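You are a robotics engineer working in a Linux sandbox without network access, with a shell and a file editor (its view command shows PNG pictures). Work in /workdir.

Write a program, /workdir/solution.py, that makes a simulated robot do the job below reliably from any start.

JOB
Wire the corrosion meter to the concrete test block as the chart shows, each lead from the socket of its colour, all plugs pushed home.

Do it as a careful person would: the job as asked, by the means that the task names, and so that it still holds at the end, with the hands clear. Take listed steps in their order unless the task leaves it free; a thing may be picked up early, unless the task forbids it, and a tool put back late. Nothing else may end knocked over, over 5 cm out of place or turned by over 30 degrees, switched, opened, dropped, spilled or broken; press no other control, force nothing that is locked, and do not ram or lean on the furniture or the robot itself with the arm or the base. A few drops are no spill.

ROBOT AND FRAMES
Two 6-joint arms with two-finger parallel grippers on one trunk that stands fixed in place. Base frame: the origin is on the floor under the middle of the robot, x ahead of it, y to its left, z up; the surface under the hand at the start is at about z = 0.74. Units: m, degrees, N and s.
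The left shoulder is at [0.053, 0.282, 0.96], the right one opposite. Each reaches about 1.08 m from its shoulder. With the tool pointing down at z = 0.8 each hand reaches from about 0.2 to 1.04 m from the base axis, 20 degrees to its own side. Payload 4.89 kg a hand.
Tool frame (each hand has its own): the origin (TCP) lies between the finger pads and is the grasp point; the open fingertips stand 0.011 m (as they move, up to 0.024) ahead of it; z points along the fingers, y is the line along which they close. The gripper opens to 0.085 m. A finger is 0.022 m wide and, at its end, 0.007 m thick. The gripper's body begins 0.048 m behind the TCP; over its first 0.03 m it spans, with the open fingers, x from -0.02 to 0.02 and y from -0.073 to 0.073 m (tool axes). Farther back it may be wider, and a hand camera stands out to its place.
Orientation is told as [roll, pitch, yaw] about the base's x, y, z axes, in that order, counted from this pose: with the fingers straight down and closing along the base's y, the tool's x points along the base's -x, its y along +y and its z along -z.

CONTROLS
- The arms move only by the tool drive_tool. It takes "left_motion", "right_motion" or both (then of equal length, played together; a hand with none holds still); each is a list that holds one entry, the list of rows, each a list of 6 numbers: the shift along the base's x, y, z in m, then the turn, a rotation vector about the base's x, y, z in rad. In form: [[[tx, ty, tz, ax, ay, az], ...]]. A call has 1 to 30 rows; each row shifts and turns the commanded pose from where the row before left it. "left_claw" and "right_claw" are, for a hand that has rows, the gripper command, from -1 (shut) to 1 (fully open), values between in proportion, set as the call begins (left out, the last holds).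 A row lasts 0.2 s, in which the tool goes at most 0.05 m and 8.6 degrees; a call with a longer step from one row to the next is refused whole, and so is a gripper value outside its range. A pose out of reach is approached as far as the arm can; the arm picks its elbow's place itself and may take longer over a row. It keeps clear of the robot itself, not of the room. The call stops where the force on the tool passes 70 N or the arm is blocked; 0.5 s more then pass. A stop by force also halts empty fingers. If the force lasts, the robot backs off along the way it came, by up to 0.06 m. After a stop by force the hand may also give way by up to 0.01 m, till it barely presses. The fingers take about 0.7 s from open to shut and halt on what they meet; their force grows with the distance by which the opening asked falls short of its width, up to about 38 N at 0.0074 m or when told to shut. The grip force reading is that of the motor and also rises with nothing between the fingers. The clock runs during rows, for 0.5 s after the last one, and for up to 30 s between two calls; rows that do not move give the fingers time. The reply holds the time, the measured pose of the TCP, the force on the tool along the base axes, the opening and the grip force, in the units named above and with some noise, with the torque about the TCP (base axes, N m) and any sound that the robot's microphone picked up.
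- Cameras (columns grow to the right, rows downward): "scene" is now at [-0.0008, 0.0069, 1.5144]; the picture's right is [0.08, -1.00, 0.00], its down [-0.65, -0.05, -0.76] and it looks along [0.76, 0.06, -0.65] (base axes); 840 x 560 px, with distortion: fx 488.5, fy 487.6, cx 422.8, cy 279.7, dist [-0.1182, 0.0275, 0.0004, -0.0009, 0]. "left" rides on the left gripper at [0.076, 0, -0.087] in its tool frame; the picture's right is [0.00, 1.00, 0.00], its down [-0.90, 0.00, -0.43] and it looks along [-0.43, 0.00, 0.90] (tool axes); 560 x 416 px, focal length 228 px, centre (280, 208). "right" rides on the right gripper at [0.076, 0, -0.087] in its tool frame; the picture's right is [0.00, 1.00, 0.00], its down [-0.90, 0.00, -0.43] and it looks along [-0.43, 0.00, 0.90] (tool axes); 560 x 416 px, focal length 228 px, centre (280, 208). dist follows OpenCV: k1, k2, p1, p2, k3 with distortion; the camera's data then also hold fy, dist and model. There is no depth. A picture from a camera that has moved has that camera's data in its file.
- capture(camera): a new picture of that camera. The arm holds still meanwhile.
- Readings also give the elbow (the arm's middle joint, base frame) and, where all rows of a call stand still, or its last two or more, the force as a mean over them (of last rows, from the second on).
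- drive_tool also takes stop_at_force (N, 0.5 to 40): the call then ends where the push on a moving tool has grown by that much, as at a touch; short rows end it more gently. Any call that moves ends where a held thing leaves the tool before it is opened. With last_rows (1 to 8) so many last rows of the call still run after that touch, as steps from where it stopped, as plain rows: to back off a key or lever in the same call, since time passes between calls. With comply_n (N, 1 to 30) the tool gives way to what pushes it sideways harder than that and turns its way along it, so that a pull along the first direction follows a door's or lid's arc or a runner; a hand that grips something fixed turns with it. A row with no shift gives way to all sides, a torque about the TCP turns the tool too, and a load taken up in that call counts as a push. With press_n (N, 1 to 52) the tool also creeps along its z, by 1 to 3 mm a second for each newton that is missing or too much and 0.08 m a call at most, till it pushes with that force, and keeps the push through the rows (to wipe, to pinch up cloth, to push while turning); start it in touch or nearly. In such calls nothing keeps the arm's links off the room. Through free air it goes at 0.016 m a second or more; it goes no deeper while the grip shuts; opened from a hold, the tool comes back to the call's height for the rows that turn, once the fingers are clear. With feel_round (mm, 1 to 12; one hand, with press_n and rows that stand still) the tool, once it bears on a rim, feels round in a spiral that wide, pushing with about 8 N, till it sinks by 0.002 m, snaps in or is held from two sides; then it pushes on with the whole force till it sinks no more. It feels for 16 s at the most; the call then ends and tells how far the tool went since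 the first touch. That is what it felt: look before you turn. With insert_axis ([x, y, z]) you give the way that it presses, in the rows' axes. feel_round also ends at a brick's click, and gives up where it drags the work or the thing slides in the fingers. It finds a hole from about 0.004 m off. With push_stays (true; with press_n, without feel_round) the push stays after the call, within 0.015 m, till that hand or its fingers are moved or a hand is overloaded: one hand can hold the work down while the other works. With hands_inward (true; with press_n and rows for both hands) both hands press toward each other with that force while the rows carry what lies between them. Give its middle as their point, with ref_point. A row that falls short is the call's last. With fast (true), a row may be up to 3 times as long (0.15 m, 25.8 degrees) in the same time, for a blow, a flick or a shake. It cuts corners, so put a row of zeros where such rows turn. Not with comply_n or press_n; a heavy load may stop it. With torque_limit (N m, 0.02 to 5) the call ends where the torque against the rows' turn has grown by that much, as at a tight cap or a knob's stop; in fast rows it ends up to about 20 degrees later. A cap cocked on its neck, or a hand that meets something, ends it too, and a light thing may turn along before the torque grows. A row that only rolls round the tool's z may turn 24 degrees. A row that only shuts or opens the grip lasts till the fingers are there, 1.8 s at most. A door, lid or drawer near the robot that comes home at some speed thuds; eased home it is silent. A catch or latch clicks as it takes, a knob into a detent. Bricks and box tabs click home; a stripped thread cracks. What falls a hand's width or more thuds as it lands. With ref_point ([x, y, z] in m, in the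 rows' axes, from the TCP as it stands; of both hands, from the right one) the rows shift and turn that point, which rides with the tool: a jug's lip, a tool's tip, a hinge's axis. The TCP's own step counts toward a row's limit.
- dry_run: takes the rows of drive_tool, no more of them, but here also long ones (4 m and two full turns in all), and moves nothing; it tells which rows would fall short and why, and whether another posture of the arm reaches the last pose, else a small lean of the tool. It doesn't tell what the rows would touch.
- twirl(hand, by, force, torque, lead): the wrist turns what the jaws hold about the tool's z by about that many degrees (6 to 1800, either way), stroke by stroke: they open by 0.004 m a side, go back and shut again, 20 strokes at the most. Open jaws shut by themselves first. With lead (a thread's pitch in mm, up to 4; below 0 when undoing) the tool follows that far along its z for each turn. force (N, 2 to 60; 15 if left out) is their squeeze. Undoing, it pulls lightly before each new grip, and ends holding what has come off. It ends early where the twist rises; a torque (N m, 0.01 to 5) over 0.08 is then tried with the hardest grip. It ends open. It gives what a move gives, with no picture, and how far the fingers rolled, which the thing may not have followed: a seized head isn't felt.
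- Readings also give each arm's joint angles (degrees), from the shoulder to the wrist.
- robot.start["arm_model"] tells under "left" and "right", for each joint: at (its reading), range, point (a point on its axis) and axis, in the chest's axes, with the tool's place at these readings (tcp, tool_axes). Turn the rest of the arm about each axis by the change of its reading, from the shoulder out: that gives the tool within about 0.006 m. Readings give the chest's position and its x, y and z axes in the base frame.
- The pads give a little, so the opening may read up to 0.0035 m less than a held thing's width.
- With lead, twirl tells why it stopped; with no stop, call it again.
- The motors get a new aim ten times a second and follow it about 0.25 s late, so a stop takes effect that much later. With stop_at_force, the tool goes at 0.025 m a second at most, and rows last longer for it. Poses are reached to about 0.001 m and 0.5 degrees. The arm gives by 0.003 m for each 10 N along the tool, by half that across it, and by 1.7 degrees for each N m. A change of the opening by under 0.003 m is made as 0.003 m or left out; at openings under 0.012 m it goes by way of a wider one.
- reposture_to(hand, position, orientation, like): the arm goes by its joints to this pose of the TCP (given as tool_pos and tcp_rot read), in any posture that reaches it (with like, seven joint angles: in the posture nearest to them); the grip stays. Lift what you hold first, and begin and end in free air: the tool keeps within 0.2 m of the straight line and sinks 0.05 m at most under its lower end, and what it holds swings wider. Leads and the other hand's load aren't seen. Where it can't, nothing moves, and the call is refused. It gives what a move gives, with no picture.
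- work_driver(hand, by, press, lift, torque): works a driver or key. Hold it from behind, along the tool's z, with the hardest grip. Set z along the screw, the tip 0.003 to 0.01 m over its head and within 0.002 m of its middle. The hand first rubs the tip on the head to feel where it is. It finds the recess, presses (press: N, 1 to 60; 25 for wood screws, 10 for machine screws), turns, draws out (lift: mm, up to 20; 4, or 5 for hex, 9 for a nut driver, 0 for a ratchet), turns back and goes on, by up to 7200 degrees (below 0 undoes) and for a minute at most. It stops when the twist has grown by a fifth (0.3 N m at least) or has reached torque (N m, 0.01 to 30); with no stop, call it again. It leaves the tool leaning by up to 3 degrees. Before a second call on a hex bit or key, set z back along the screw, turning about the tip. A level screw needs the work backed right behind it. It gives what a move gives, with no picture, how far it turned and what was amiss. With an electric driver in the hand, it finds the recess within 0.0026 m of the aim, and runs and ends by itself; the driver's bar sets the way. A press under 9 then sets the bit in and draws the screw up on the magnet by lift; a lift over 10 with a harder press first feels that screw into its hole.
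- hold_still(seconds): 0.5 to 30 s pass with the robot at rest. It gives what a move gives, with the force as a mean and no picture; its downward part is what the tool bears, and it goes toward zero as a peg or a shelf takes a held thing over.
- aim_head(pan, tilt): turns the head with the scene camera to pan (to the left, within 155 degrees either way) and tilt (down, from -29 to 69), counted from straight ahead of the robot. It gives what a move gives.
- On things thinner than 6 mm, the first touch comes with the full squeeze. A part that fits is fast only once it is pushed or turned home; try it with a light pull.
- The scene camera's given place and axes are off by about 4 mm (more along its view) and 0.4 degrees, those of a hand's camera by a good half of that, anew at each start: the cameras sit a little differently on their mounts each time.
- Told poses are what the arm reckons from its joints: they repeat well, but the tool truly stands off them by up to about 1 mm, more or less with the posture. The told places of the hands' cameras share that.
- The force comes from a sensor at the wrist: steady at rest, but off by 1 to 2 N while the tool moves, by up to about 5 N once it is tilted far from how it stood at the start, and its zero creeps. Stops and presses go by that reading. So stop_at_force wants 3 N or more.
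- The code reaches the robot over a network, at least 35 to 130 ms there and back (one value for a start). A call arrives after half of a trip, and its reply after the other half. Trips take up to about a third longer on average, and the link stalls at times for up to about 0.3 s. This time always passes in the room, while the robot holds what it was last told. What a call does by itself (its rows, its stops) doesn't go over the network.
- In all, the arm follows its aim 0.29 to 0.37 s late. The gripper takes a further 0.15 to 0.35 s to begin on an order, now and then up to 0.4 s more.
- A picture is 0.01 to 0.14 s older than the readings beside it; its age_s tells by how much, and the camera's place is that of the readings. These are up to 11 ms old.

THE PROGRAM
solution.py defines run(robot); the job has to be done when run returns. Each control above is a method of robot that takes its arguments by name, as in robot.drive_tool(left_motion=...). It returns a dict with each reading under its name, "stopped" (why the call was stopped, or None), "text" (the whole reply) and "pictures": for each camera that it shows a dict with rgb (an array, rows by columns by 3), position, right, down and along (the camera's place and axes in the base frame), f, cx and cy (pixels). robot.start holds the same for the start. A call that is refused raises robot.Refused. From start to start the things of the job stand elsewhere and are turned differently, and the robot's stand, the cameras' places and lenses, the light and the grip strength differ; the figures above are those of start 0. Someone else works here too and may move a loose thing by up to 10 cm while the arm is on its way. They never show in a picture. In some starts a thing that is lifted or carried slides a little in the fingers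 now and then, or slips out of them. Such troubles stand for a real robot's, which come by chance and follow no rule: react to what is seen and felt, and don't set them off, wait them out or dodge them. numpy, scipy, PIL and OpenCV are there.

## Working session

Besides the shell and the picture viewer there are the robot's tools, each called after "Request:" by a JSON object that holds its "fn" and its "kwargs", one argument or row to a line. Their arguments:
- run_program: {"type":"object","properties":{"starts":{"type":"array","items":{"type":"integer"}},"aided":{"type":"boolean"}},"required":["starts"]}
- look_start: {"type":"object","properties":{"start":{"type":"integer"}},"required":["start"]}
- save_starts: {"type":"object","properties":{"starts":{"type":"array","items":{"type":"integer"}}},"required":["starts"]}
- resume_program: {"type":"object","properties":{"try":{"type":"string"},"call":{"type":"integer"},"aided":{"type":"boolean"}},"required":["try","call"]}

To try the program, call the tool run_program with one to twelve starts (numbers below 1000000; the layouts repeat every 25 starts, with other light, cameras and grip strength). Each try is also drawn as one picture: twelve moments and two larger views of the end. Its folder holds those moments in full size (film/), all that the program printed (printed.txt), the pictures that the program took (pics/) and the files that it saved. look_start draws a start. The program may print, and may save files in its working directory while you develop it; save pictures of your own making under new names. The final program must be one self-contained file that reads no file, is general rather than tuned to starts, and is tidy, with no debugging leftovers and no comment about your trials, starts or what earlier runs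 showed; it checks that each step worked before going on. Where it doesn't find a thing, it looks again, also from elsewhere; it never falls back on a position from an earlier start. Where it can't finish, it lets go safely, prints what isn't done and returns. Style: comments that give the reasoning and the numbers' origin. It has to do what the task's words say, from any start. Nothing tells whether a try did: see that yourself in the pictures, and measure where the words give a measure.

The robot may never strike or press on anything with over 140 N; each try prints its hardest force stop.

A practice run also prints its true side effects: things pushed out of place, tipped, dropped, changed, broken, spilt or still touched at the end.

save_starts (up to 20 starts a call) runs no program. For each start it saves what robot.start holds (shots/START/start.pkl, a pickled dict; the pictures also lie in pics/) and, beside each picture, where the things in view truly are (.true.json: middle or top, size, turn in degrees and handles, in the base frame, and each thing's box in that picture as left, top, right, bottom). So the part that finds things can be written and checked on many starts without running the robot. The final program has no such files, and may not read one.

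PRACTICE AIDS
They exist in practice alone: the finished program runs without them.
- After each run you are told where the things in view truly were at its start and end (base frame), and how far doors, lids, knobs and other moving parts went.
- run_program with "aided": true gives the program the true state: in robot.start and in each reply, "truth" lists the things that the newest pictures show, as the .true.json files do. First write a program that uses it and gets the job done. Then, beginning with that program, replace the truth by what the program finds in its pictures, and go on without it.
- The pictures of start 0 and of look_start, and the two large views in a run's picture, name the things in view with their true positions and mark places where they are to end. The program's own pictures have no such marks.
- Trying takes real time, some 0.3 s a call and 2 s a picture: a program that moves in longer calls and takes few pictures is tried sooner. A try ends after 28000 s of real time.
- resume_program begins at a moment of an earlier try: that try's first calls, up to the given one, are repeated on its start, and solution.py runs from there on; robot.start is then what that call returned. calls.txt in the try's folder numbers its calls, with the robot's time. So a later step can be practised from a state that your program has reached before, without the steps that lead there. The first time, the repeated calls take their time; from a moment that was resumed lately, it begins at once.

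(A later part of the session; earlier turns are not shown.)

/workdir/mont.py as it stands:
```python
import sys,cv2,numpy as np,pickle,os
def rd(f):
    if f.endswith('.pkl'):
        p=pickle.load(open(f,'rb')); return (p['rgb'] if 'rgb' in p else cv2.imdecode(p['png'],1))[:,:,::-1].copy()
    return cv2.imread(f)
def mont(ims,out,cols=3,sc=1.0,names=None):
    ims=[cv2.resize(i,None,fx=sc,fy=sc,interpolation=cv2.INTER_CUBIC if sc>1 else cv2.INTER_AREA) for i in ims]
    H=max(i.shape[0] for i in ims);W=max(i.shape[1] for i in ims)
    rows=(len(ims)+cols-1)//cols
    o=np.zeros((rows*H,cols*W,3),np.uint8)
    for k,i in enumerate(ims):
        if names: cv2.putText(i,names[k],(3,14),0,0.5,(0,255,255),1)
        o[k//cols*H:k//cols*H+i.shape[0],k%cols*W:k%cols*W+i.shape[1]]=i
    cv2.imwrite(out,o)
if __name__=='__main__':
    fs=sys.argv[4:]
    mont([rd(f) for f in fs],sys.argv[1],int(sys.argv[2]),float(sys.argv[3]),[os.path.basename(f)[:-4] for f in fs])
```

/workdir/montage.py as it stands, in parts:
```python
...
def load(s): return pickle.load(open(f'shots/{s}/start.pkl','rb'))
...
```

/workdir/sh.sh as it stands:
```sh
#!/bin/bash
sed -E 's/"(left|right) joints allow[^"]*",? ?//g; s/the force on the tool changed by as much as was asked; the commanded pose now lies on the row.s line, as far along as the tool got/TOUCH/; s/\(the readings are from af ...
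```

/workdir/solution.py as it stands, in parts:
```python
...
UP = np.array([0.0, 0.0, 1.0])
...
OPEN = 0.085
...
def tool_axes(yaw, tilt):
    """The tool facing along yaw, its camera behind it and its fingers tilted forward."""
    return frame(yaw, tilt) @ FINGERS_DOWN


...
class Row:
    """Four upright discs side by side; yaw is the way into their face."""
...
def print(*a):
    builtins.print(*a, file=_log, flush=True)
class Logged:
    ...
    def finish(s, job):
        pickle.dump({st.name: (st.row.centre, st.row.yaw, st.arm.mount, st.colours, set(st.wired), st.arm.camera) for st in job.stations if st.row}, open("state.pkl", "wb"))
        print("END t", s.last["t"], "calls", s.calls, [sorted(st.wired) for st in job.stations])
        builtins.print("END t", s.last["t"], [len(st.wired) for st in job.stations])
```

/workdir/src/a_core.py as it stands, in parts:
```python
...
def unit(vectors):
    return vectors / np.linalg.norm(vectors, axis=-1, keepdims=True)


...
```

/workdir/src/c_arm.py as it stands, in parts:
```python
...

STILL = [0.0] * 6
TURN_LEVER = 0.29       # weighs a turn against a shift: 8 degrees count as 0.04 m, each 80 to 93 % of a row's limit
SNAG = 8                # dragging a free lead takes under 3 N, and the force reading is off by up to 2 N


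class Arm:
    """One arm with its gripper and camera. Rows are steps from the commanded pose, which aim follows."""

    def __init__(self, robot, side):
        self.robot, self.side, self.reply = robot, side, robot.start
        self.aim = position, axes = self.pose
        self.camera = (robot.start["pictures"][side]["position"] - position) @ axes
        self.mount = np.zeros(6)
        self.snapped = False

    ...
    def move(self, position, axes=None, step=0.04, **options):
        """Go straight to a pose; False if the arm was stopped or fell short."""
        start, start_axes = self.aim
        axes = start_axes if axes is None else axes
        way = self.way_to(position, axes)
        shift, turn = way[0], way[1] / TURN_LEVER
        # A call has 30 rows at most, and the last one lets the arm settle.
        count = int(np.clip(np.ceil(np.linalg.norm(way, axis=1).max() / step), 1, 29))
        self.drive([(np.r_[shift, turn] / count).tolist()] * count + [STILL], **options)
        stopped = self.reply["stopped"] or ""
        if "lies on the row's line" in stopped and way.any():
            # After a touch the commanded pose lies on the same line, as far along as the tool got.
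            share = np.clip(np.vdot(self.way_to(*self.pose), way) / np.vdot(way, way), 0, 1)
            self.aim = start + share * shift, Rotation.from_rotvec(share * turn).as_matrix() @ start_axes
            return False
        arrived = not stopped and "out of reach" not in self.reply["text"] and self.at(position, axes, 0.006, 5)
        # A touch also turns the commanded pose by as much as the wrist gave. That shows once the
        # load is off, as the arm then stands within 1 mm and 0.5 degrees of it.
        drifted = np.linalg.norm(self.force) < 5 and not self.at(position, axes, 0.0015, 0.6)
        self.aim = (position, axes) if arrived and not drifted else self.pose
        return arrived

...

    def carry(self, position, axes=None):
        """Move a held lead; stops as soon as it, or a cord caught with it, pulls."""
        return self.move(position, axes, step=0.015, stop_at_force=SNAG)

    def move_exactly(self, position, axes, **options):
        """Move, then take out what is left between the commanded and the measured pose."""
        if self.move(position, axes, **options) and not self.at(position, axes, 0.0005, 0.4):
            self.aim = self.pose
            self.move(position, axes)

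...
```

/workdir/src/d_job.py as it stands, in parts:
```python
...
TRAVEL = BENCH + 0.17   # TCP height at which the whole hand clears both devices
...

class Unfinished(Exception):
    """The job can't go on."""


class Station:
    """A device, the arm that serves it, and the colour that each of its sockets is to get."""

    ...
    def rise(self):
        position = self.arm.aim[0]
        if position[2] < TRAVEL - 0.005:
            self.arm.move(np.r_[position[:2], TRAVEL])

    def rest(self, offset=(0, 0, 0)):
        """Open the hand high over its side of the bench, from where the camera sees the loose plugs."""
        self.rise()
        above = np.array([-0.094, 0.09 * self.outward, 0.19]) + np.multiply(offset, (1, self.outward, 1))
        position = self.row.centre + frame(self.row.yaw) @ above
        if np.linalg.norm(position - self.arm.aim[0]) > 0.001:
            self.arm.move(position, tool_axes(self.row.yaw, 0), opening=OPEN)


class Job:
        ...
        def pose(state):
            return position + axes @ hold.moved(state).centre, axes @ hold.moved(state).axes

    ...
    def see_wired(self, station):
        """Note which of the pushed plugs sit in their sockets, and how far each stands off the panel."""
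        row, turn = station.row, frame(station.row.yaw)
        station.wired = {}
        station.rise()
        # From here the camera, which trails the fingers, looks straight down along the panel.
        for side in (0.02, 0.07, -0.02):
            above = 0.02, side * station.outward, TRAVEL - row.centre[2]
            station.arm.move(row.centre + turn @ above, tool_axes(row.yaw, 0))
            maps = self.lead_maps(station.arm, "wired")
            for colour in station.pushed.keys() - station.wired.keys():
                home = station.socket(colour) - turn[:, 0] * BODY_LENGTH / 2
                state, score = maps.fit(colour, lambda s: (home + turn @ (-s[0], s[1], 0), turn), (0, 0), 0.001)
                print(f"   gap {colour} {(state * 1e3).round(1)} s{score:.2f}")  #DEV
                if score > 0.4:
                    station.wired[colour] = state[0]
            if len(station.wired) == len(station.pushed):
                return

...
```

View /workdir/start0/pics/000_scene.png

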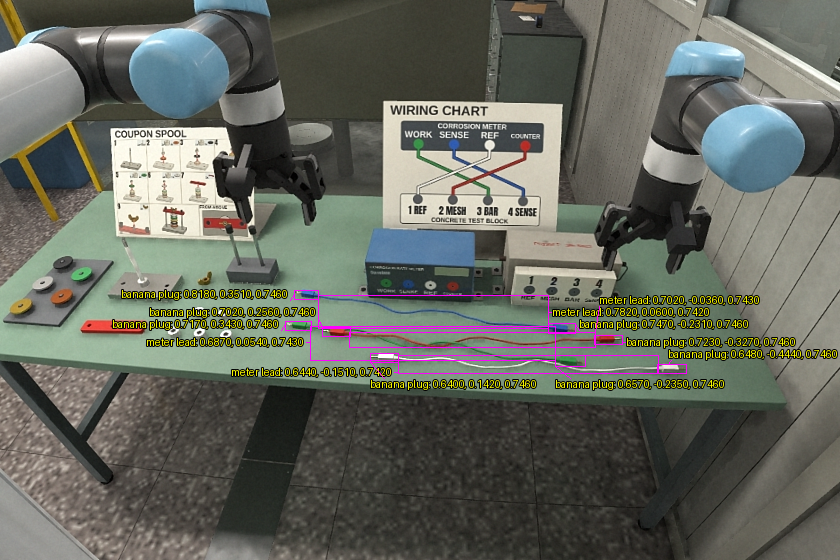

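View /workdir/runs/012_start4002/film.png

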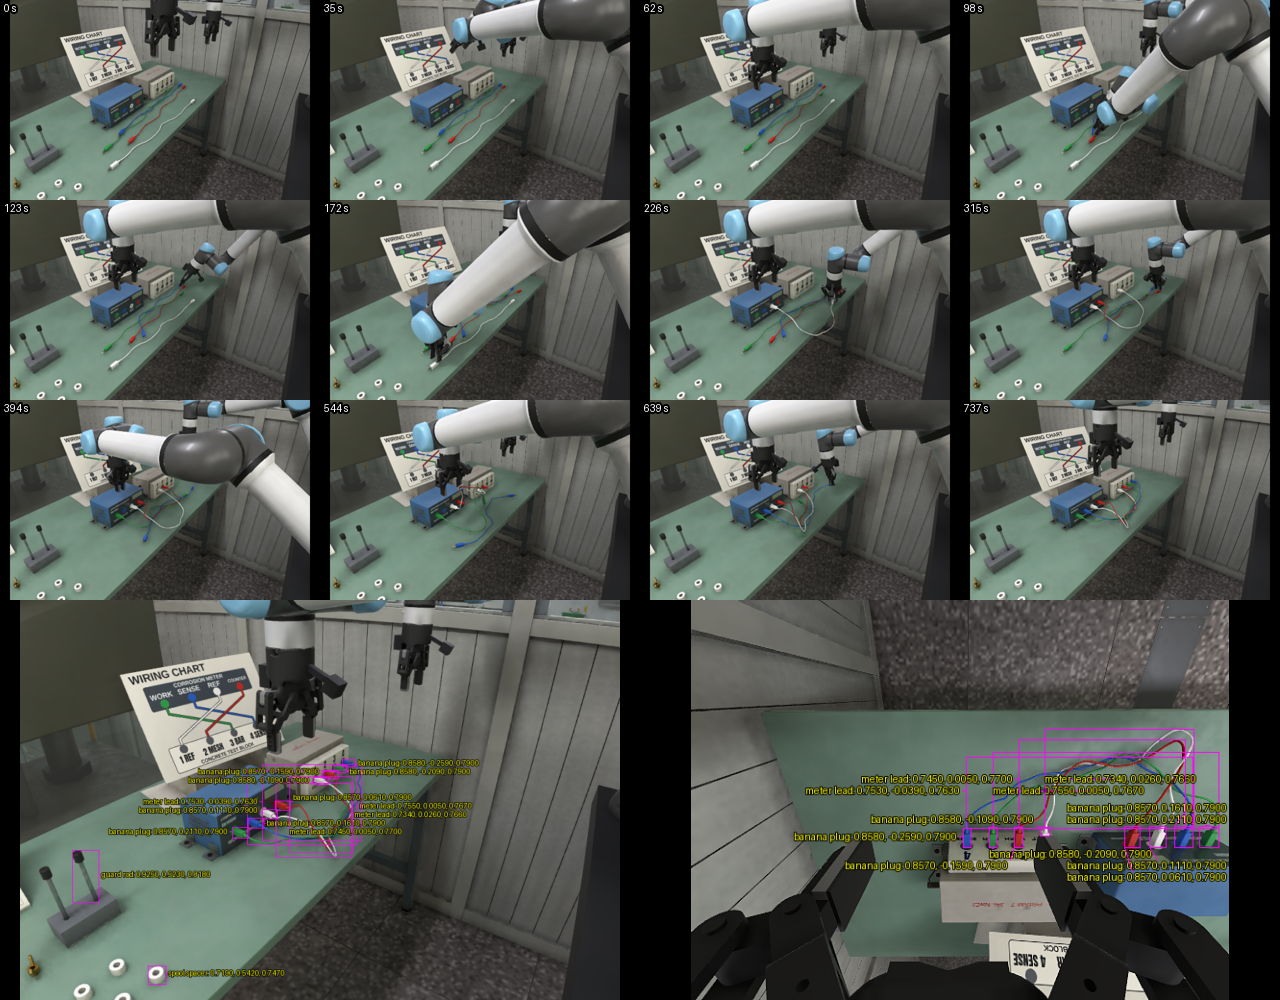

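```bash
cd /workdir && cat runs/012_start4002/log.txt | cut -c1-200 | grep -v '^\[[0-9]*\]   gap\|^   gap\|push' | head -120
```

```text
[0][1][2][3][4][5]block [ 0.87   -0.1843  0.79  ] 0.13 [ 2.7 -0.3  5.1 -1.   0.5 -1. ] 0.11
[6][7][8][9][10][11]meter [0.8695 0.1359 0.79  ] 0.11 [-0.8 -0.3 -2.8 -4.5  0.7  0.2] 0.09
[12]chart 0.77 Row(centre=array([ 1.12151093, -0.006     ,  0.898     ]), yaw=-6, pitch=0.084) [np.float64(2.51), np.float64(1.95)]
[13][14]move green block [ 0.86  -0.211] -74 s0.90  of 8
[15]   hover [ 0.8599 -0.2115] -74 s0.61 
   short -0.0001 width 0.032
[16][17]move blue meter [0.806 0.252] 101 s1.00  of 8
[18]   hover [0.8061 0.2525] 105 s0.95 
   short 0.0007 width 0.0323
[19][20]move blue meter [0.765 0.219] 131 s1.00  of 8
[21]   hover [0.7652 0.2192] 134 s1.00 
   short 0.0000 width 0.032
[22][23]move blue block [ 0.843 -0.322] -83 s0.99  of 8
[24]   hover [ 0.8428 -0.3214] -83 s0.99 
   short 0.0004 width 0.032
[25][26]move red block [ 0.807 -0.31 ] -82 s0.99  of 8
[27]   hover [ 0.8058 -0.3092] -82 s0.99 
   short 0.0002 width 0.032
[28][29]wire white meter [0.696 0.402] 88 s0.96  of 8
[30]   hover [0.6961 0.4027] 88 s0.96 
   short 0.0010 width 0.0128
[31]   hold [ 3.2 -0.2 -2.4  2.2] [ 0.8 -0.2  0.2 -2.5] s0.55  
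[32]   probe True [ 3.3 -0.  -0.1] [-1.2  1.3 -0.6]
[34][35]wire white block [ 0.673 -0.171] -71 s0.98  of 7
[36]   hover [ 0.6731 -0.1732] -71 s0.99 
   short 0.0005 width 0.0128
[37]   hold [ 1.1 -0.1 -2.   4. ] [-0.1 -0.1 -0.1 -1.4] s0.68  
[38]   probe True [3.4 0.2 0.1] [ 0.   0.9 -0.9]
[40][41]wire red meter [0.735 0.26 ] 102 s1.00  of 6
[42]   hover [0.7357 0.2605] 102 s0.99 
   short -0.0006 width 0.0128
[43]   hold [ 0.6 -0.4  0.6  0.8] [ 0.8 -0.4  0.3  1.3] s0.92  
[44]   probe True [ 2.8 -0.  -1.2] [-1.7  0.4 -3.3]
[46][47]wire red block [ 0.701 -0.304] -107 s1.00  of 5
[48]   hover [ 0.7013 -0.3039] -107 s0.99 
   short -0.0005 width 0.0128
[49]   hold [ 1.  -0.3  0.2 -2.5] [ 0.3 -0.3  0.1  0. ] s0.90  
[50]   probe True [3.  0.1 0.5] [-1.6 -0.9  0.2]
[52][53]wire green meter [0.781 0.355] 95 s0.99  of 4
[54]   hover [0.7811 0.3552] 95 s0.99 
   short -0.0004 width 0.0128
[55]   hold [ 0.8 -0.6 -0.   0.4] [ 1.4 -0.6  0.4 -4.2] s0.95 MOVED 
[56]   probe False [ 3.1 -0.  -1.3] [-0.5  0.  -0.2]
   feel False [14.9 -1.4  0.9] [-0.7 -0.5  0.2] [1.7, -13.7, 0.4]
[58][59]wire green block [ 0.746 -0.213] -90 s0.99  of 3
[60]   hover [ 0.7451 -0.2132] -91 s0.98 
   short 0.0001 width 0.0131
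   SNAG [-0.8  1.4 -0.3] 0.0131
[61][62]wire green block [ 0.75  -0.217] -88 s0.98  of 3
[63]   hover [ 0.7502 -0.2174] -88 s0.92 
   short 0.0000 width 0.0131
   SNAG [-0.3  0.3 -0.3] 0.0131
[64][65]tug green block [ 0.757 -0.221] -89 s0.85  of 3
   spot [ 0.762 -0.05   0.742] 78 end [ 0.757 -0.221  0.746] of 200
[66]   short 0.0036
   spot [ 0.768 -0.01   0.742] 87 end [ 0.757 -0.221  0.746] of 124
[67]   short 0.0004 width 0.0019
   !! 271 ['stops so far: 1, the hardest at 86 N', 'stopped in row 12 (left hand): the force on the tool passed its limit at 86 N (the readings are from after the stop); the commanded pose is now the 
   !! 273 ['stops so far: 2, the hardest at 98 N', 'stopped in row 3 (left hand): the force on the tool passed its limit at 98 N (the readings are from after the stop); the commanded pose is now the m
[68][69]move green block [0.791 0.012] -112 s0.96  of 3
   !! 276 ['stops so far: 3, the hardest at 98 N', 'stopped in row 3 (left hand): the force on the tool passed its limit at 80 N (the readings are from after the stop); the commanded pose is now the m
   !! 279 ['stops so far: 4, the hardest at 101 N', 'stopped in row 3 (left hand): the force on the tool passed its limit at 101 N (the readings are from after the stop); the commanded pose is now the
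   !! 282 ['stops so far: 5, the hardest at 101 N', 'stopped in row 3 (left hand): the force on the tool passed its limit at 89 N (the readings are from after the stop); the commanded pose is now the 
[70][71]move green block [0.786 0.002] -116 s0.95  of 3
   !! 285 ['stops so far: 6, the hardest at 101 N', 'stopped in row 3 (left hand): the force on the tool passed its limit at 81 N (the readings are from after the stop); the commanded pose is now the 
[72]   !! 289 ['stops so far: 7, the hardest at 101 N', 'stopped in row 3 (left hand): the force on the tool passed its limit at 88 N (the readings are from after the stop); the commanded pose is now 
   !! 292 ['stops so far: 8, the hardest at 101 N', 'stopped in row 3 (left hand): the force on the tool passed its limit at 89 N (the readings are from after the stop); the commanded pose is now the 
[73][74]tug green block [ 0.795 -0.014] -122 s0.95  of 3
   spot [0.767 0.029 0.742] 138 end [ 0.795 -0.014  0.746] of 91
[75]   spot [0.733 0.053 0.742] 144 end [ 0.795 -0.014  0.746] of 72
[76]   spot [0.696 0.072 0.742] 158 end [ 0.795 -0.014  0.746] of 48
[77]   short 0.0014 width 0.0019
[78][79]wire blue meter [0.687 0.268] 59 s1.00  of 3
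[80]   hover [0.6875 0.2685] 59 s1.00 
   short -0.0004 width 0.0128
[81]   hold [ 0.7 -0.4  0.2 -0.2] [ 1.4 -0.4  0.4 -3.9] s0.97 MOVED 
[82]   probe True [ 3.3  0.  -1.4] [-3.   0.4 -2. ]
[84][85]wire blue block [ 0.713 -0.233] -131 s0.99  of 2
[86]   hover [ 0.7132 -0.2313] -130 s0.98 
   short 0.0002 width 0.0128
[87]   hold [ 1.2 -0.2 -0.5  0.2] [ 0.3 -0.2  0.1 -0.4] s0.97  
[88]   probe True [ 3.2  0.4 -0. ] [-0.6  1.  -1.2]
[90][91]wire green block [ 0.825 -0.073] -20 s0.98  of 1
[92]   hover [ 0.8249 -0.073 ] -20 s0.94 
   short -0.0007 width 0.0128
[93]   hold [ 0.8 -0.2 -0.8  3.1] [-0.6 -0.2 -0.1  4.1] s0.97 MOVED 
[94]   probe False [-0.2 -0.1 -0.5] [-0.3  0.5 -0.7]
   feel False [11.9 -0.3  1.9] [-9.6  1.1  1.7] [0.5, -7.5, 0.3]
All eight plugs are home.
END t 737.0 calls 398 [['blue', 'green', 'red', 'white'], ['blue', 'green', 'red', 'white']]
```

```bash
cd /workdir && sed -n 258,296p runs/012_start4002/detail.txt | ./sh.sh | cut -c1-220; echo; sed -n 260,275p runs/012_start9008/detail.txt | ./sh.sh | cut -c1-220; sed -n 266,272p runs/012_start9008/calls.txt | cut -c1-150; cat lib.py | head -40
```

```text
258 r 478.5 {} [0.759, -0.0642, 0.8057] [-0.2, -12.9, 78.2] [-0.1, -0.7, -0.2] 0.0163 0.0 []
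259 r 479.9 {} [0.7588, -0.0646, 0.91] [-0.2, -12.9, 78.2] [0.3, 0.2, -0.3] 0.0163 0.0 []
260 r 482.8 {'right_claw': 1.0} [0.7771, -0.3548, 0.9798] [-0.1, 0.3, 0.0] [0.0, 1.2, -0.3] 0.0851 0.1 []
261 l 486.2 {'left_claw': -0.6235294117647059} [0.7653, -0.0258, 0.9101] [0.2, -13.1, 86.8] [-0.2, 0.7, -0.6] 0.0157 0.1 []
262 l 487.7 {} [0.7676, -0.0253, 0.8061] [-0.2, -12.6, 87.4] [-0.1, 0.1, -0.3] 0.0157 0.0 []
263 shot 67 take_cord
264 l 489.2 {} [0.7674, -0.0197, 0.7835] [-0.2, -12.6, 87.4] [0.2, 0.4, -0.6] 0.0157 0.0 []
265 l 490.9 {'stop_at_force': 6} [0.7686, -0.0156, 0.7663] [-0.2, -12.6, 87.4] [0.3, -0.3, 0.5] 0.0157 0.0 []
266 l 492.4 {'left_claw': -1.0} [0.7685, -0.0156, 0.7663] [-0.2, -12.6, 87.3] [0.1, 0.2, -0.3] 0.0019 38.7 []
267 l 493.7 {'stop_at_force': 8} [0.7683, -0.0154, 0.7778] [-0.2, -12.6, 87.4] [0.0, 0.2, -1.0] 0.0019 38.3 []
268 l 500.7 {'stop_at_force': 5} [0.7597, 0.135, 0.7776] [-0.2, -12.6, 87.4] [0.3, -1.1, -0.5] 0.0019 39.6 []
269 l 502.2 {'left_claw': -0.6235294117647059} [0.7597, 0.135, 0.7777] [-0.2, -12.6, 87.4] [-0.2, -0.5, -0.7] 0.016 0.1 []
270 l 503.8 {} [0.7603, 0.1322, 0.9043] [0.2, -12.2, 86.7] [5.5, -9.9, -13.6] 0.0163 0.7 []
271 l 507.5 {'left_claw': 1.0} [0.7703, 0.1943, 0.9392] [4.6, 0.8, 11.0] [3.9, -12.4, -15.4] 0.0851 1.7 ['stops so far: 1, the hardest at 86 N', 'stopped in row 12 (left hand): the force on the tool passed its limit at 8
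272 r 509.6 {'right_claw': 1.0} [0.7768, -0.2739, 0.9799] [-0.2, 0.3, 0.1] [-1.3, -0.1, 0.1] 0.0851 0.0 ['stops so far: 1, the hardest at 86 N']
273 l 511.8 {'left_claw': 1.0} [0.7733, 0.1938, 0.9387] [2.7, 1.7, 3.2] [4.6, -12.6, -14.2] 0.0851 1.1 ['stops so far: 2, the hardest at 98 N', 'stopped in row 3 (left hand): the force on the tool passed its limit at 98 
274 shot 68 survey
275 shot 69 survey
276 l 516.2 {'left_claw': 1.0} [0.7731, 0.2036, 0.9289] [2.2, 1.9, 2.7] [5.0, -19.5, -12.3] 0.0856 1.8 ['stops so far: 3, the hardest at 98 N', 'stopped in row 3 (left hand): the force on the tool passed its limit at 80 
277 r 519.6 {'right_claw': -0.05882352941176472} [0.7672, 0.023, 0.9084] [-0.2, -29.7, -22.3] [1.4, 0.8, 0.2] 0.0403 0.1 ['stops so far: 3, the hardest at 98 N']
278 r 521.0 {} [0.7646, 0.029, 0.8284] [3.5, -31.2, -23.5] [-3.7, 12.9, 34.1] 0.0429 10.4 ['stops so far: 3, the hardest at 98 N']
279 l 522.1 {'left_claw': 1.0} [0.7725, 0.1979, 0.924] [4.8, 0.1, 3.6] [4.8, -14.4, -15.7] 0.0851 1.3 ['stops so far: 4, the hardest at 101 N', 'stopped in row 3 (left hand): the force on the tool passed its limit at 101
280 r 523.5 {} [0.7657, 0.0325, 0.9167] [4.6, -31.5, -23.7] [1.2, 1.2, -1.0] 0.0397 0.1 ['stops so far: 4, the hardest at 101 N']
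281 r 526.0 {'right_claw': 1.0} [0.7753, -0.2746, 0.9797] [0.0, -0.2, 0.1] [-0.3, 1.0, 0.2] 0.0851 0.1 ['stops so far: 4, the hardest at 101 N']
282 l 528.2 {'left_claw': 1.0} [0.7753, 0.1959, 0.9467] [0.6, 0.8, 0.9] [5.6, -15.2, -13.5] 0.0851 1.8 ['stops so far: 5, the hardest at 101 N', 'stopped in row 3 (left hand): the force on the tool passed its limit at 89
283 shot 70 survey
284 shot 71 survey
285 l 532.7 {'left_claw': 1.0} [0.7762, 0.2062, 0.9365] [0.8, 0.6, 1.9] [5.1, -20.7, -11.8] 0.0856 1.6 ['stops so far: 6, the hardest at 101 N', 'stopped in row 3 (left hand): the force on the tool passed its limit at 81
286 r 535.2 {'right_claw': -0.05882352941176472} [0.7607, 0.0126, 0.9093] [0.0, -30.0, -26.2] [1.3, 1.2, -0.1] 0.04 0.1 ['stops so far: 6, the hardest at 101 N']
287 r 536.7 {} [0.7611, 0.013, 0.8073] [-0.2, -30.3, -26.0] [1.8, 1.0, 0.3] 0.04 0.1 ['stops so far: 6, the hardest at 101 N']
288 shot 72 approach
289 l 539.1 {'left_claw': 1.0} [0.7757, 0.1993, 0.9449] [1.2, 0.2, 1.5] [5.6, -16.5, -13.9] 0.0851 2.4 ['stops so far: 7, the hardest at 101 N', 'stopped in row 3 (left hand): the force on the tool passed its limit at 88
290 r 540.6 {} [0.7613, 0.0122, 0.9079] [-0.5, -30.1, -26.0] [1.0, -0.1, -3.7] 0.0397 0.0 ['stops so far: 7, the hardest at 101 N']
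291 r 543.9 {'right_claw': 1.0} [0.776, -0.2734, 0.9817] [0.6, -0.3, 0.2] [-0.7, 0.1, 0.3] 0.0851 0.1 ['stops so far: 7, the hardest at 101 N']
292 l 545.9 {'left_claw': 1.0} [0.7762, 0.1969, 0.9472] [1.7, 0.5, 1.2] [5.3, -15.5, -13.8] 0.0851 2.2 ['stops so far: 8, the hardest at 101 N', 'stopped in row 3 (left hand): the force on the tool passed its limit at 89
293 shot 73 survey
294 r 548.4 {'right_claw': 1.0} [0.7761, -0.2747, 0.9799] [-0.1, -0.2, 0.2] [-0.8, 1.0, 0.1] 0.0851 0.1 ['stops so far: 8, the hardest at 101 N']
295 shot 74 survey
296 l 551.7 {'left_claw': -0.6235294117647059} [0.7563, 0.0432, 0.9142] [-0.5, -13.2, -42.9] [1.0, 1.1, 0.3] 0.0163 0.1 ['stops so far: 8, the hardest at 101 N']

260 shot 70 see_hold
261 l 482.4 {'stop_at_force': 8} [0.7565, 0.0599, 0.8252] [-0.1, -13.4, 0.4] [-0.3, 0.2, 0.7] 0.0132 42.0 []
262 l 483.7 {} [0.7726, 0.0595, 0.8124] [-0.2, -13.4, -0.1] [-0.4, -0.1, 0.2] 0.0132 42.3 []
263 l 484.8 {} [0.7715, 0.0597, 0.8125] [0.3, -13.6, -0.2] [-0.1, -0.7, 0.2] 0.0132 41.5 []
264 shot 71 insert
265 l 486.7 {'stop_at_force': 6} [0.7813, 0.0597, 0.8125] [0.3, -13.7, -0.2] [-0.5, -0.4, 0.2] 0.0132 41.6 []
266 l 489.9 {'stop_at_force': 20} [0.7958, 0.0596, 0.8129] [0.4, -12.9, -0.1] [-0.1, -0.5, -0.1] 0.0132 41.7 ['heard: snap', "stopped in row 13 (left hand): TOUCH"]
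267 l 492.1 {'stop_at_force': 34} [0.7962, 0.0596, 0.8129] [0.5, -12.1, 0.0] [-3.1, 1.8, 2.0] 0.0129 41.7 ["stopped in row 8 (left hand): TOUCH"]
268 l 493.8 {'left_claw': -0.43529411764705883} [0.7961, 0.0597, 0.8129] [0.5, -12.2, -0.1] [0.2, -0.3, 0.0] 0.0238 0.0 []
269 l 495.3 {} [0.7909, 0.0647, 0.8872] [0.0, -9.4, 0.9] [-13.3, 10.6, -37.5] 0.0248 3.5 []
270 l 496.6 {} [0.8233, 0.0581, 0.8879] [-0.3, 3.4, 2.1] [-12.5, 6.2, -12.7] 0.0244 2.4 ['stops so far: 1, the hardest at 77 N', 'stopped in row 3 (left hand): the force on the tool passed its limit at 77 N ; ']
271 shot 72 see_wired
272 l 498.3 {} [0.822, 0.059, 0.9058] [0.3, 3.2, 1.5] [-12.3, 6.4, -18.8] 0.0241 1.5 ['stops so far: 1, the hardest at 77 N']
273 l 500.0 {'left_claw': 1.0} [0.7294, 0.1219, 0.9865] [0.4, -1.9, -0.9] [0.5, -0.7, -0.1] 0.0848 0.1 ['stops so far: 1, the hardest at 77 N']
274 l 501.7 {} [0.8393, 0.0543, 0.9105] [0.3, 0.1, -0.1] [0.0, 0.1, 0.8] 0.0848 0.1 ['stops so far: 1, the hardest at 77 N']
275 shot 73 see_wired
266 489.9 s drive_tool
267 492.1 s drive_tool
268 493.8 s drive_tool
269 495.3 s drive_tool
270 496.6 s drive_tool
271 496.8 s capture
272 498.3 s drive_tool
VERBOSE=False
import pickle,glob,sys,time
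exec(open('/workdir/src/a_core.py').read()); exec(open('/workdir/src/b_see.py').read())
from base import trueplug
from mont import mont
np.set_printoptions(precision=4,suppress=True,linewidth=170)
def ld(f): return pickle.load(open(f,'rb'))
def ld(f):
    p=pickle.load(open(f,'rb'))
    if 'png' in p: p['rgb']=cv2.imdecode(p['png'],1)
    return p
exec(open('/workdir/src/c_arm.py').read()); exec(open('/workdir/src/d_job.py').read())
def posep(p):
    h=p['side']; return np.array(p['read'][h+'_tool_pos']),Rotation.from_euler('xyz',p['read'][h+'_tcp_rot'],degrees=True).as_matrix()@FINGERS_DOWN
def trueheld(p):
    t,R=posep(p); near=t+R[:,2]*0.024
    P=[x for x in p['truth'] if x['name']=='banana plug']
    x=min(P,key=lambda x:np.linalg.norm(np.array(x['centre'])-near)); c=np.array(x['centre'])
    ends=[np.array(e) for x2 in p['truth'] if x2['name']=='meter lead' for e in x2['corners']]
    e=min(ends,key=lambda e:abs(np.linalg.norm(e-c)-0.028))
    return c,e,x
class FakeArm:
    def __init__(s,p,mount): s.p=p; s.mount=mount; s.pose=posep(p); s.width=p['read'][p['side']+'_width']
    def look(s): return View({**s.p,'position':s.pose[0]+s.pose[1]@s.mount[1]},s.mount[0])
def fakejob(d):
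    st=pickle.load(open(d+'/state.pkl','rb')); j=Job.__new__(Job)
    j.meter=Station('meter',None,1,COLOURS); j.block=Station('block',None,-1,None); j.stations=j.meter,j.block
    for s in j.stations: s.row=Row(*st[s.name][:2]); s.colours=st[s.name][3]
    j.mounts={'left':(st['meter'][2],st['meter'][5]),'right':(st['block'][2],st['block'][5])}
    return j
def heldcolours(d):
    import re
    out={};col=None
    for l in open(d+'/log.txt'):
        m=re.search(r'(wire|move|\w+) (green|blue|white|red) (meter|block)',l)
        for n in re.findall(r'\[(\d+)\](?=\[|\s|\w)',l): out[int(n)]=col
        if m: col=m.group(2)
    return out
def outline(im,v,c,A,o,k,parts=None):
    for part in parts or (BODY,RELIEF,PIN):
```

```bash
cd /workdir && cp -r src src_v3 && python3 - <<'EOF'
import re
p='src/c_arm.py'; s=open(p).read()
s=s.replace('''    def carry(self, position, axes=None):
        """Move a held lead; stops as soon as it, or a cord caught with it, pulls."""
        return self.move(position, axes, step=0.015, stop_at_force=SNAG)
''','''    def carry(self, position, axes=None, **options):
        """Move among the leads; stops as soon as a cord pulls."""
        return self.move(position, axes, step=0.015, stop_at_force=SNAG, **options)

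    def withdraw(self, position, axes=None, **options):
        """Take the empty hand away. A cord that hooks on the ledge of a finger's pad is shed sideways."""
        axes = self.aim[1] if axes is None else axes
        for sweep in (0.06, -0.06, -0.1, 0.1, 0):
            if self.carry(position, axes, **options) or "changed by as much" not in (self.reply["stopped"] or ""):
                return
            print(f"   HOOK {self.pose[0].round(3)} {self.force}")  #DEV
            inward = self.aim[1][:, 1] * np.sign(self.aim[1][1, 1]) * (1 if self.side == "right" else -1)
            self.carry(self.aim[0] - 0.01 * UP)
            self.carry(self.aim[0] + sweep * inward)
        raise Unfinished(f"a cord is caught on the {self.side} hand")
''')
s=s.replace('''class Arm:
''','''class Unfinished(Exception):
    """The job can't go on."""


class Arm:
''',1)
open(p,'w').write(s)
p='src/d_job.py'; s=open(p).read()
s=s.replace('''class Unfinished(Exception):
    """The job can't go on."""


''','')
s=s.replace("self.arm.move(np.r_[position[:2], TRAVEL])","self.arm.withdraw(np.r_[position[:2], TRAVEL])")
s=s.replace("self.arm.move(position, tool_axes(self.row.yaw, 0), opening=OPEN)","self.arm.withdraw(position, tool_axes(self.row.yaw, 0), opening=OPEN)")
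s=s.replace("station.arm.move(row.centre + turn @ above, tool_axes(row.yaw, 0))","station.arm.withdraw(row.centre + turn @ above, tool_axes(row.yaw, 0))")
open(p,'w').write(s)
EOF
cat > mktest.py <<'EOF'
# usage: mktest.py TRYDIR 'body using job'   -> builds solution.py that resumes with that try's state
import sys,pickle,subprocess,numpy as np
st=pickle.load(open(sys.argv[1]+'/state.pkl','rb'))
subprocess.run('./build.sh')
S={k:(v[0].tolist(),float(v[1]),v[2].tolist(),v[3],v[5].tolist()) for k,v in st.items()}
body='\n'.join('        '+l for l in sys.argv[2].split('\n'))
open('solution.py','a').write(f'''
STATE={S!r}
def run(robot):
    robot=Logged(robot)
    robot.start=dict(robot.start); robot.start["pictures"]={{h:{{"position":np.zeros(3)}} for h in ("left","right")}}
    job=Job(robot)
    for s in job.stations:
        c,yaw,mount,colours,camera=STATE[s.name]
        s.row=Row(np.array(c),yaw); s.arm.mount=np.array(mount); s.colours=colours; s.arm.camera=np.array(camera)
    try:
{body}
    except Unfinished as e: print("Stopped",e)
    robot.finish(job)
''')
EOF
python3 mktest.py runs/012_start4002 'job.meter.rest()
job.meter.arm.look()'
```

```text
1215 solution.py
```

Request:
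{"fn": "resume_program", "kwargs": {
  "try": "012_start4002",
  "call": 269,
  "aided": true
}}

```text
start 4002: the program ran to its end; ended at 528 s after 9 calls; force stops 0; side effects: none; picture: runs/013_start4002/film.png
truly, at the start (base frame, m): meter lead middle [0.815, 0.071, 0.743]; banana plug middle [0.78, 0.359, 0.746], turned -142.0 degrees; banana plug middle [0.861, -0.215, 0.746], turned -34.0 degrees; meter lead middle [0.827, -0.034, 0.743]; banana plug middle [0.803, 0.256, 0.749], turned -166.0 degrees; banana plug middle [0.842, -0.325, 0.746], turned 6.0 degrees; meter lead middle [0.685, 0.114, 0.742]; banana plug middle [0.696, 0.407, 0.746], turned 64.0 degrees; banana plug middle [0.675, -0.179, 0.746], turned 92.0 degrees; meter lead middle [0.77, -0.022, 0.742]; banana plug middle [0.734, 0.268, 0.746], turned 73.0 degrees; banana plug middle [0.806, -0.313, 0.746], turned 133.0 degrees
truly, at the end (base frame, m): meter lead middle [0.711, 0.145, 0.756]; banana plug middle [0.857, 0.211, 0.79], turned 85.0 degrees; banana plug middle [0.757, -0.078, 0.746], turned -5.0 degrees; meter lead middle [0.712, 0.018, 0.743]; banana plug middle [0.691, 0.272, 0.746], turned -22.0 degrees; banana plug middle [0.712, -0.231, 0.746], turned -29.0 degrees; meter lead middle [0.72, 0.025, 0.767]; banana plug middle [0.857, 0.111, 0.79], turned 116.0 degrees; banana plug middle [0.858, -0.109, 0.79], turned 115.0 degrees; meter lead middle [0.759, 0.012, 0.77]; banana plug middle [0.857, 0.061, 0.79], turned 82.0 degrees; banana plug middle [0.858, -0.159, 0.79], turned -125.0 degrees; guard rod middle [0.925, 0.523, 0.818], turned 90.0 degrees; spool spacer middle [0.719, 0.542, 0.747], turned 90.0 degrees; guard rod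 middle [0.925, 0.581, 0.818], turned 90.0 degrees; spool spacer middle [0.784, 0.573, 0.747], turned 90.0 degrees
END t 528.4 [0, 0]
```

```bash
cd /workdir && cat runs/013_start4002/log.txt; cat runs/013_start4002/detail.txt | ./sh.sh | cut -c1-240; python3 mktest.py runs/012_start9008 'job.meter.pushed.update(COLOURS)
job.see_wired(job.meter)
job.meter.rest()
job.meter.arm.look()'
```

```text
   HOOK [0.76  0.134 0.894] [ 1.1 -3.2 -3.7]
   HOOK [0.761 0.138 0.912] [-0.7  1.   0.5]
[0]END t 528.4 calls 9 [[], []]
1 l 507.9 {'stop_at_force': 8} [0.7602, 0.134, 0.8939] [-0.1, -12.4, 87.2] [1.1, -3.2, -3.7] 0.016 0.0 ["stopped in row 9 (left hand): TOUCH"]
2 l 509.2 {'stop_at_force': 8} [0.7597, 0.1353, 0.8847] [-0.2, -12.6, 87.3] [0.3, 0.0, -0.4] 0.016 0.0 []
3 l 512.5 {'stop_at_force': 8} [0.8197, 0.1326, 0.885] [-0.2, -12.6, 87.4] [-0.8, 0.0, -1.0] 0.016 0.0 []
4 l 516.0 {'stop_at_force': 8} [0.7597, 0.1348, 0.9105] [-0.3, -12.5, 87.4] [1.0, -0.8, -2.3] 0.016 0.0 []
5 l 517.2 {'stop_at_force': 8, 'left_claw': 1.0} [0.7612, 0.1381, 0.9115] [-0.5, -11.6, 84.0] [-0.7, 1.0, 0.5] 0.0861 0.2 ["stopped in row 3 (left hand): TOUCH"]
6 l 518.5 {'stop_at_force': 8} [0.7604, 0.1377, 0.902] [0.0, -12.1, 83.8] [0.2, 0.5, -0.2] 0.0851 0.1 []
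7 l 521.7 {'stop_at_force': 8} [0.8196, 0.1314, 0.9027] [0.0, -12.1, 83.8] [-0.6, 0.9, -0.4] 0.0851 0.1 []
8 l 528.4 {'stop_at_force': 8, 'left_claw': 1.0} [0.7765, 0.2235, 0.9803] [-0.1, 0.2, -0.2] [1.0, 0.3, -0.4] 0.0851 0.1 []
9 shot 0 run
1215 solution.py
```

Request:
{"fn": "resume_program", "kwargs": {
  "try": "012_start9008",
  "call": 268,
  "aided": true
}}

```text
start 9008: the program ran to its end; ended at 522 s after 15 calls; force stops 0; side effects: lp green lead is still touched; picture: runs/014_start9008/film.png
truly, at the start (base frame, m): meter lead middle [0.654, -0.039, 0.743]; banana plug middle [0.644, 0.25, 0.746], turned 174.0 degrees; banana plug middle [0.667, -0.33, 0.746], turned -5.0 degrees; meter lead middle [0.767, -0.173, 0.742]; banana plug middle [0.784, 0.119, 0.746], turned 57.0 degrees; banana plug middle [0.75, -0.466, 0.746], turned 82.0 degrees; meter lead middle [0.637, -0.134, 0.743]; banana plug middle [0.651, 0.154, 0.75], turned 9.0 degrees; banana plug middle [0.634, -0.424, 0.746], turned -91.0 degrees; meter lead middle [0.742, -0.005, 0.742]; banana plug middle [0.758, 0.288, 0.746], turned 63.0 degrees; banana plug middle [0.725, -0.297, 0.746], turned 123.0 degrees
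truly, at the end (base frame, m): meter lead middle [0.753, -0.081, 0.784]; banana plug middle [0.808, 0.11, 0.79], turned -107.0 degrees; banana plug middle [0.808, -0.31, 0.79], turned -103.0 degrees; meter lead middle [0.715, -0.164, 0.755]; banana plug middle [0.808, 0.06, 0.79], turned 74.0 degrees; banana plug middle [0.808, -0.36, 0.79], turned 130.0 degrees; meter lead middle [0.662, -0.103, 0.76]; banana plug middle [0.808, 0.01, 0.79], turned 71.0 degrees; banana plug middle [0.808, -0.21, 0.79], turned 25.0 degrees; meter lead middle [0.747, -0.086, 0.763]; banana plug middle [0.808, -0.04, 0.79], turned 88.0 degrees; banana plug middle [0.808, -0.26, 0.79], turned 86.0 degrees; wiring chart middle [1.105, -0.075, 0.918], turned -98.0 degrees; guard rod middle [0.876, 0.421, 0.818], turned 90.0 degrees; rod holder middle [0.875, 0.45, 0.76], turned -90.0 degrees; spool spacer middle [0.67, 0.441, 0.747], turned 90.0 degrees
END t 522.3 [0, 0]
```

```bash
cd /workdir && cat runs/014_start9008/log.txt; cat runs/014_start9008/detail.txt | ./sh.sh | cut -c1-240
```

```text
   HOOK [0.796 0.061 0.86 ] [-2.6  1.7 -3.9]
   HOOK [0.792 0.049 0.863] [-2.1  2.3 -3.8]
   HOOK [0.792 0.094 0.868] [-2.5 -0.5 -4.3]
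   HOOK [0.792 0.099 0.869] [-2.  -0.6 -4. ]
   HOOK [0.792 0.045 0.868] [-1.8  2.6 -2. ]
Stopped a cord is caught on the left hand
END t 522.3 calls 15 [[], []]
1 l 497.0 {'stop_at_force': 8} [0.7956, 0.0606, 0.8603] [0.3, -11.4, 0.3] [-2.6, 1.7, -3.9] 0.0241 0.9 ["stopped in row 5 (left hand): TOUCH"]
2 l 498.3 {'stop_at_force': 8} [0.7969, 0.0593, 0.8517] [0.5, -12.0, -0.2] [0.1, 0.3, 0.9] 0.0241 0.2 []
3 l 500.1 {'stop_at_force': 8} [0.795, 0.0408, 0.8479] [0.6, -11.4, 0.3] [-1.0, 1.6, -1.9] 0.0241 1.0 ["stopped in row 3 (left hand): TOUCH"]
4 l 502.0 {'stop_at_force': 8} [0.7924, 0.0492, 0.8631] [0.6, -10.8, 0.6] [-2.1, 2.3, -3.8] 0.0241 1.3 ["stopped in row 3 (left hand): TOUCH"]
5 l 503.3 {'stop_at_force': 8} [0.7931, 0.0482, 0.8552] [0.6, -11.1, 0.4] [0.5, 0.4, -0.3] 0.0241 0.3 []
6 l 506.6 {'stop_at_force': 8} [0.7929, 0.1078, 0.8545] [0.5, -11.1, 0.5] [0.0, -2.6, -0.7] 0.0241 1.1 []
7 l 508.5 {'stop_at_force': 8} [0.7923, 0.0943, 0.8684] [0.4, -10.8, 0.3] [-2.5, -0.5, -4.3] 0.0238 0.0 ["stopped in row 3 (left hand): TOUCH"]
8 l 509.8 {'stop_at_force': 8} [0.794, 0.0945, 0.8605] [0.6, -11.7, 0.2] [0.1, -0.7, 0.1] 0.0238 0.1 []
9 l 511.7 {'stop_at_force': 8} [0.7926, 0.1131, 0.8597] [0.0, -11.4, 0.4] [-1.1, -5.2, -2.3] 0.0238 0.0 ["stopped in row 3 (left hand): TOUCH"]
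10 l 513.5 {'stop_at_force': 8} [0.7918, 0.0991, 0.8687] [0.0, -10.9, 0.5] [-2.0, -0.6, -4.0] 0.0238 0.1 ["stopped in row 2 (left hand): TOUCH"]
11 l 514.8 {'stop_at_force': 8} [0.7923, 0.0999, 0.8604] [0.2, -11.2, 0.4] [0.3, -1.0, 0.8] 0.0238 0.1 []
12 l 518.3 {'stop_at_force': 8} [0.7925, 0.0381, 0.8577] [0.3, -11.0, 0.5] [-1.2, 1.5, -1.9] 0.0241 1.4 ["stopped in row 6 (left hand): TOUCH"]
13 l 519.9 {'stop_at_force': 8} [0.7921, 0.0449, 0.868] [0.5, -10.8, 0.6] [-1.8, 2.6, -2.0] 0.0241 1.0 ["stopped in row 2 (left hand): TOUCH"]
14 l 521.2 {'stop_at_force': 8} [0.7923, 0.0445, 0.8581] [0.5, -10.9, 0.4] [-0.2, 0.5, 0.6] 0.0238 0.0 []
15 l 522.3 {'stop_at_force': 8} [0.7923, 0.0446, 0.8582] [0.5, -10.9, 0.4] [-0.1, 0.9, 0.7] 0.0238 0.0 []
```

View /workdir/runs/014_start9008/film.png

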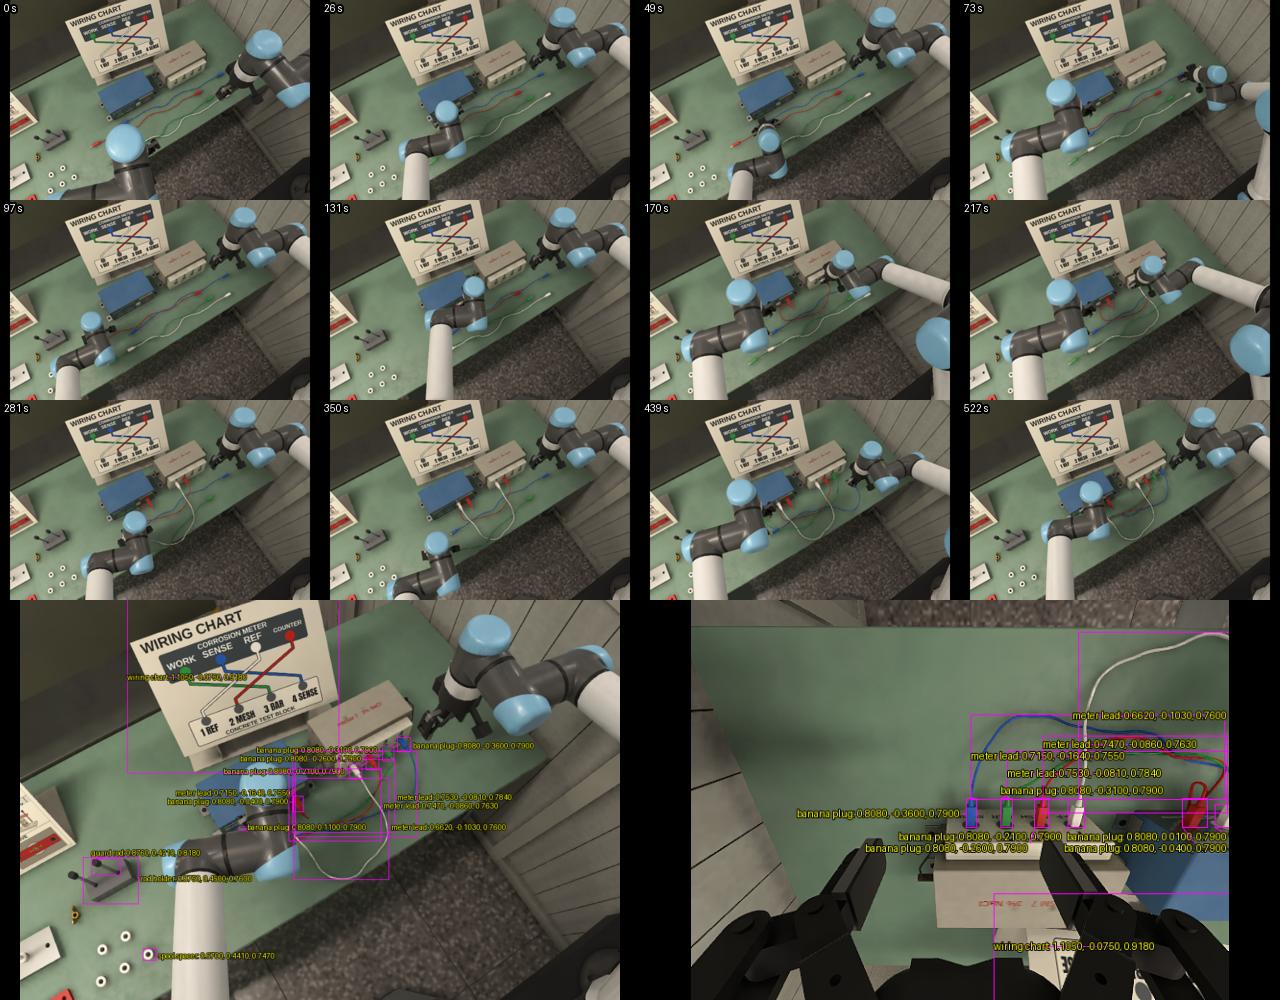

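```bash
cd /workdir && python3 - <<'EOF'
p='src/c_arm.py'; s=open(p).read()
a=s.index('    def withdraw('); b=s.index('    def move_exactly(')
s=s[:a]+'''    def withdraw(self, position, axes=None, **options):
        """Take the empty hand away from the leads, shedding a cord that hooks on a finger."""
        axes = self.aim[1] if axes is None else axes
        for _ in range(8):
            if self.carry(position, axes, **options) or TOUCHED not in (self.reply["stopped"] or ""):
                return
            print(f"   HOOK {self.pose[0].round(3)} {self.force}")  #DEV
            # The cord lies round the finger, on the ledge over its pad, and drops off once the hand goes
            # the way that it pulls. Mostly that is backward, since the fingers are tilted forward.
            way = (self.force + self.aim[1][:, 0]) * (1, 1, 0)
            self.carry(self.aim[0] + 0.07 * unit(way))
        raise Unfinished(f"a cord is caught on the {self.side} hand")

'''+s[b:]
s=s.replace('''if "lies on the row's line" in stopped and way.any():''','''if TOUCHED in stopped and way.any():''')
s=s.replace('''STILL = [0.0] * 6
''','''STILL = [0.0] * 6
TOUCHED = "lies on the row's line"   # in the reply of a move that stop_at_force has ended
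''')
open(p,'w').write(s)
EOF
python3 mktest.py runs/012_start9008 'job.meter.pushed.update(COLOURS)
job.see_wired(job.meter)
job.meter.rest()
job.meter.arm.look()'
```

```text
1217 solution.py
```

Request:
{"fn": "resume_program", "kwargs": {
  "try": "012_start9008",
  "call": 268,
  "aided": true
}}

```text
start 9008: the program ran to its end; ended at 515 s after 7 calls; force stops 0; side effects: none; picture: runs/015_start9008/film.png
truly, at the start (base frame, m): meter lead middle [0.654, -0.039, 0.743]; banana plug middle [0.644, 0.25, 0.746], turned 174.0 degrees; banana plug middle [0.667, -0.33, 0.746], turned -5.0 degrees; meter lead middle [0.767, -0.173, 0.742]; banana plug middle [0.784, 0.119, 0.746], turned 57.0 degrees; banana plug middle [0.75, -0.466, 0.746], turned 82.0 degrees; meter lead middle [0.637, -0.134, 0.743]; banana plug middle [0.651, 0.154, 0.75], turned 9.0 degrees; banana plug middle [0.634, -0.424, 0.746], turned -91.0 degrees; meter lead middle [0.742, -0.005, 0.742]; banana plug middle [0.758, 0.288, 0.746], turned 63.0 degrees; banana plug middle [0.725, -0.297, 0.746], turned 123.0 degrees
truly, at the end (base frame, m): meter lead middle [0.731, -0.098, 0.773]; banana plug middle [0.808, 0.11, 0.79], turned 130.0 degrees; banana plug middle [0.808, -0.31, 0.79], turned -92.0 degrees; meter lead middle [0.711, -0.164, 0.756]; banana plug middle [0.808, 0.06, 0.79], turned 84.0 degrees; banana plug middle [0.808, -0.36, 0.79], turned 130.0 degrees; meter lead middle [0.662, -0.103, 0.76]; banana plug middle [0.808, 0.01, 0.79], turned 71.0 degrees; banana plug middle [0.808, -0.21, 0.79], turned 130.0 degrees; meter lead middle [0.741, -0.087, 0.76]; banana plug middle [0.808, -0.04, 0.79], turned 88.0 degrees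; banana plug middle [0.808, -0.26, 0.79], turned 138.0 degrees; guard rod middle [0.876, 0.421, 0.818], turned 90.0 degrees; spool spacer middle [0.67, 0.441, 0.747], turned 90.0 degrees; guard rod middle [0.876, 0.48, 0.818], turned 90.0 degrees; spool spacer middle [0.735, 0.472, 0.747], turned 90.0 degrees
END t 515.0 [4, 0]
```

```bash
cd /workdir && cat runs/015_start9008/log.txt; cat runs/015_start9008/detail.txt | ./sh.sh | cut -c1-240; python3 mktest.py runs/012_start4002 'job.meter.rest()
job.meter.arm.look()'
```

```text
   HOOK [0.796 0.061 0.86 ] [-2.6  1.7 -3.9]
[0]   gap blue [ 0.2 -0.1] s0.76
   gap green [-0.2  0.1] s0.77
   gap red [-0.   0.1] s0.79
   gap white [1.  0.1] s0.79
[1]END t 515.0 calls 7 [['blue', 'green', 'red', 'white'], []]
1 l 497.0 {'stop_at_force': 8} [0.7956, 0.0606, 0.8603] [0.3, -11.4, 0.3] [-2.6, 1.7, -3.9] 0.0241 0.9 ["stopped in row 5 (left hand): TOUCH"]
2 l 500.7 {'stop_at_force': 8} [0.734, 0.0897, 0.8613] [0.5, -12.1, -0.2] [1.1, 0.1, 0.4] 0.0241 0.2 []
3 l 505.0 {'stop_at_force': 8} [0.7949, 0.0595, 0.9106] [0.5, -12.0, -0.2] [-0.1, -0.5, 0.3] 0.0238 0.0 []
4 l 507.6 {'stop_at_force': 8} [0.8393, 0.0538, 0.9101] [0.0, 0.0, 0.4] [-0.1, 0.8, 0.6] 0.0238 0.2 []
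5 shot 0 see_wired
6 l 515.0 {'stop_at_force': 8, 'left_claw': 1.0} [0.7249, 0.1229, 0.9809] [0.0, 0.0, 0.4] [0.6, -0.1, -0.3] 0.0851 0.0 []
7 shot 1 run
1217 solution.py
```

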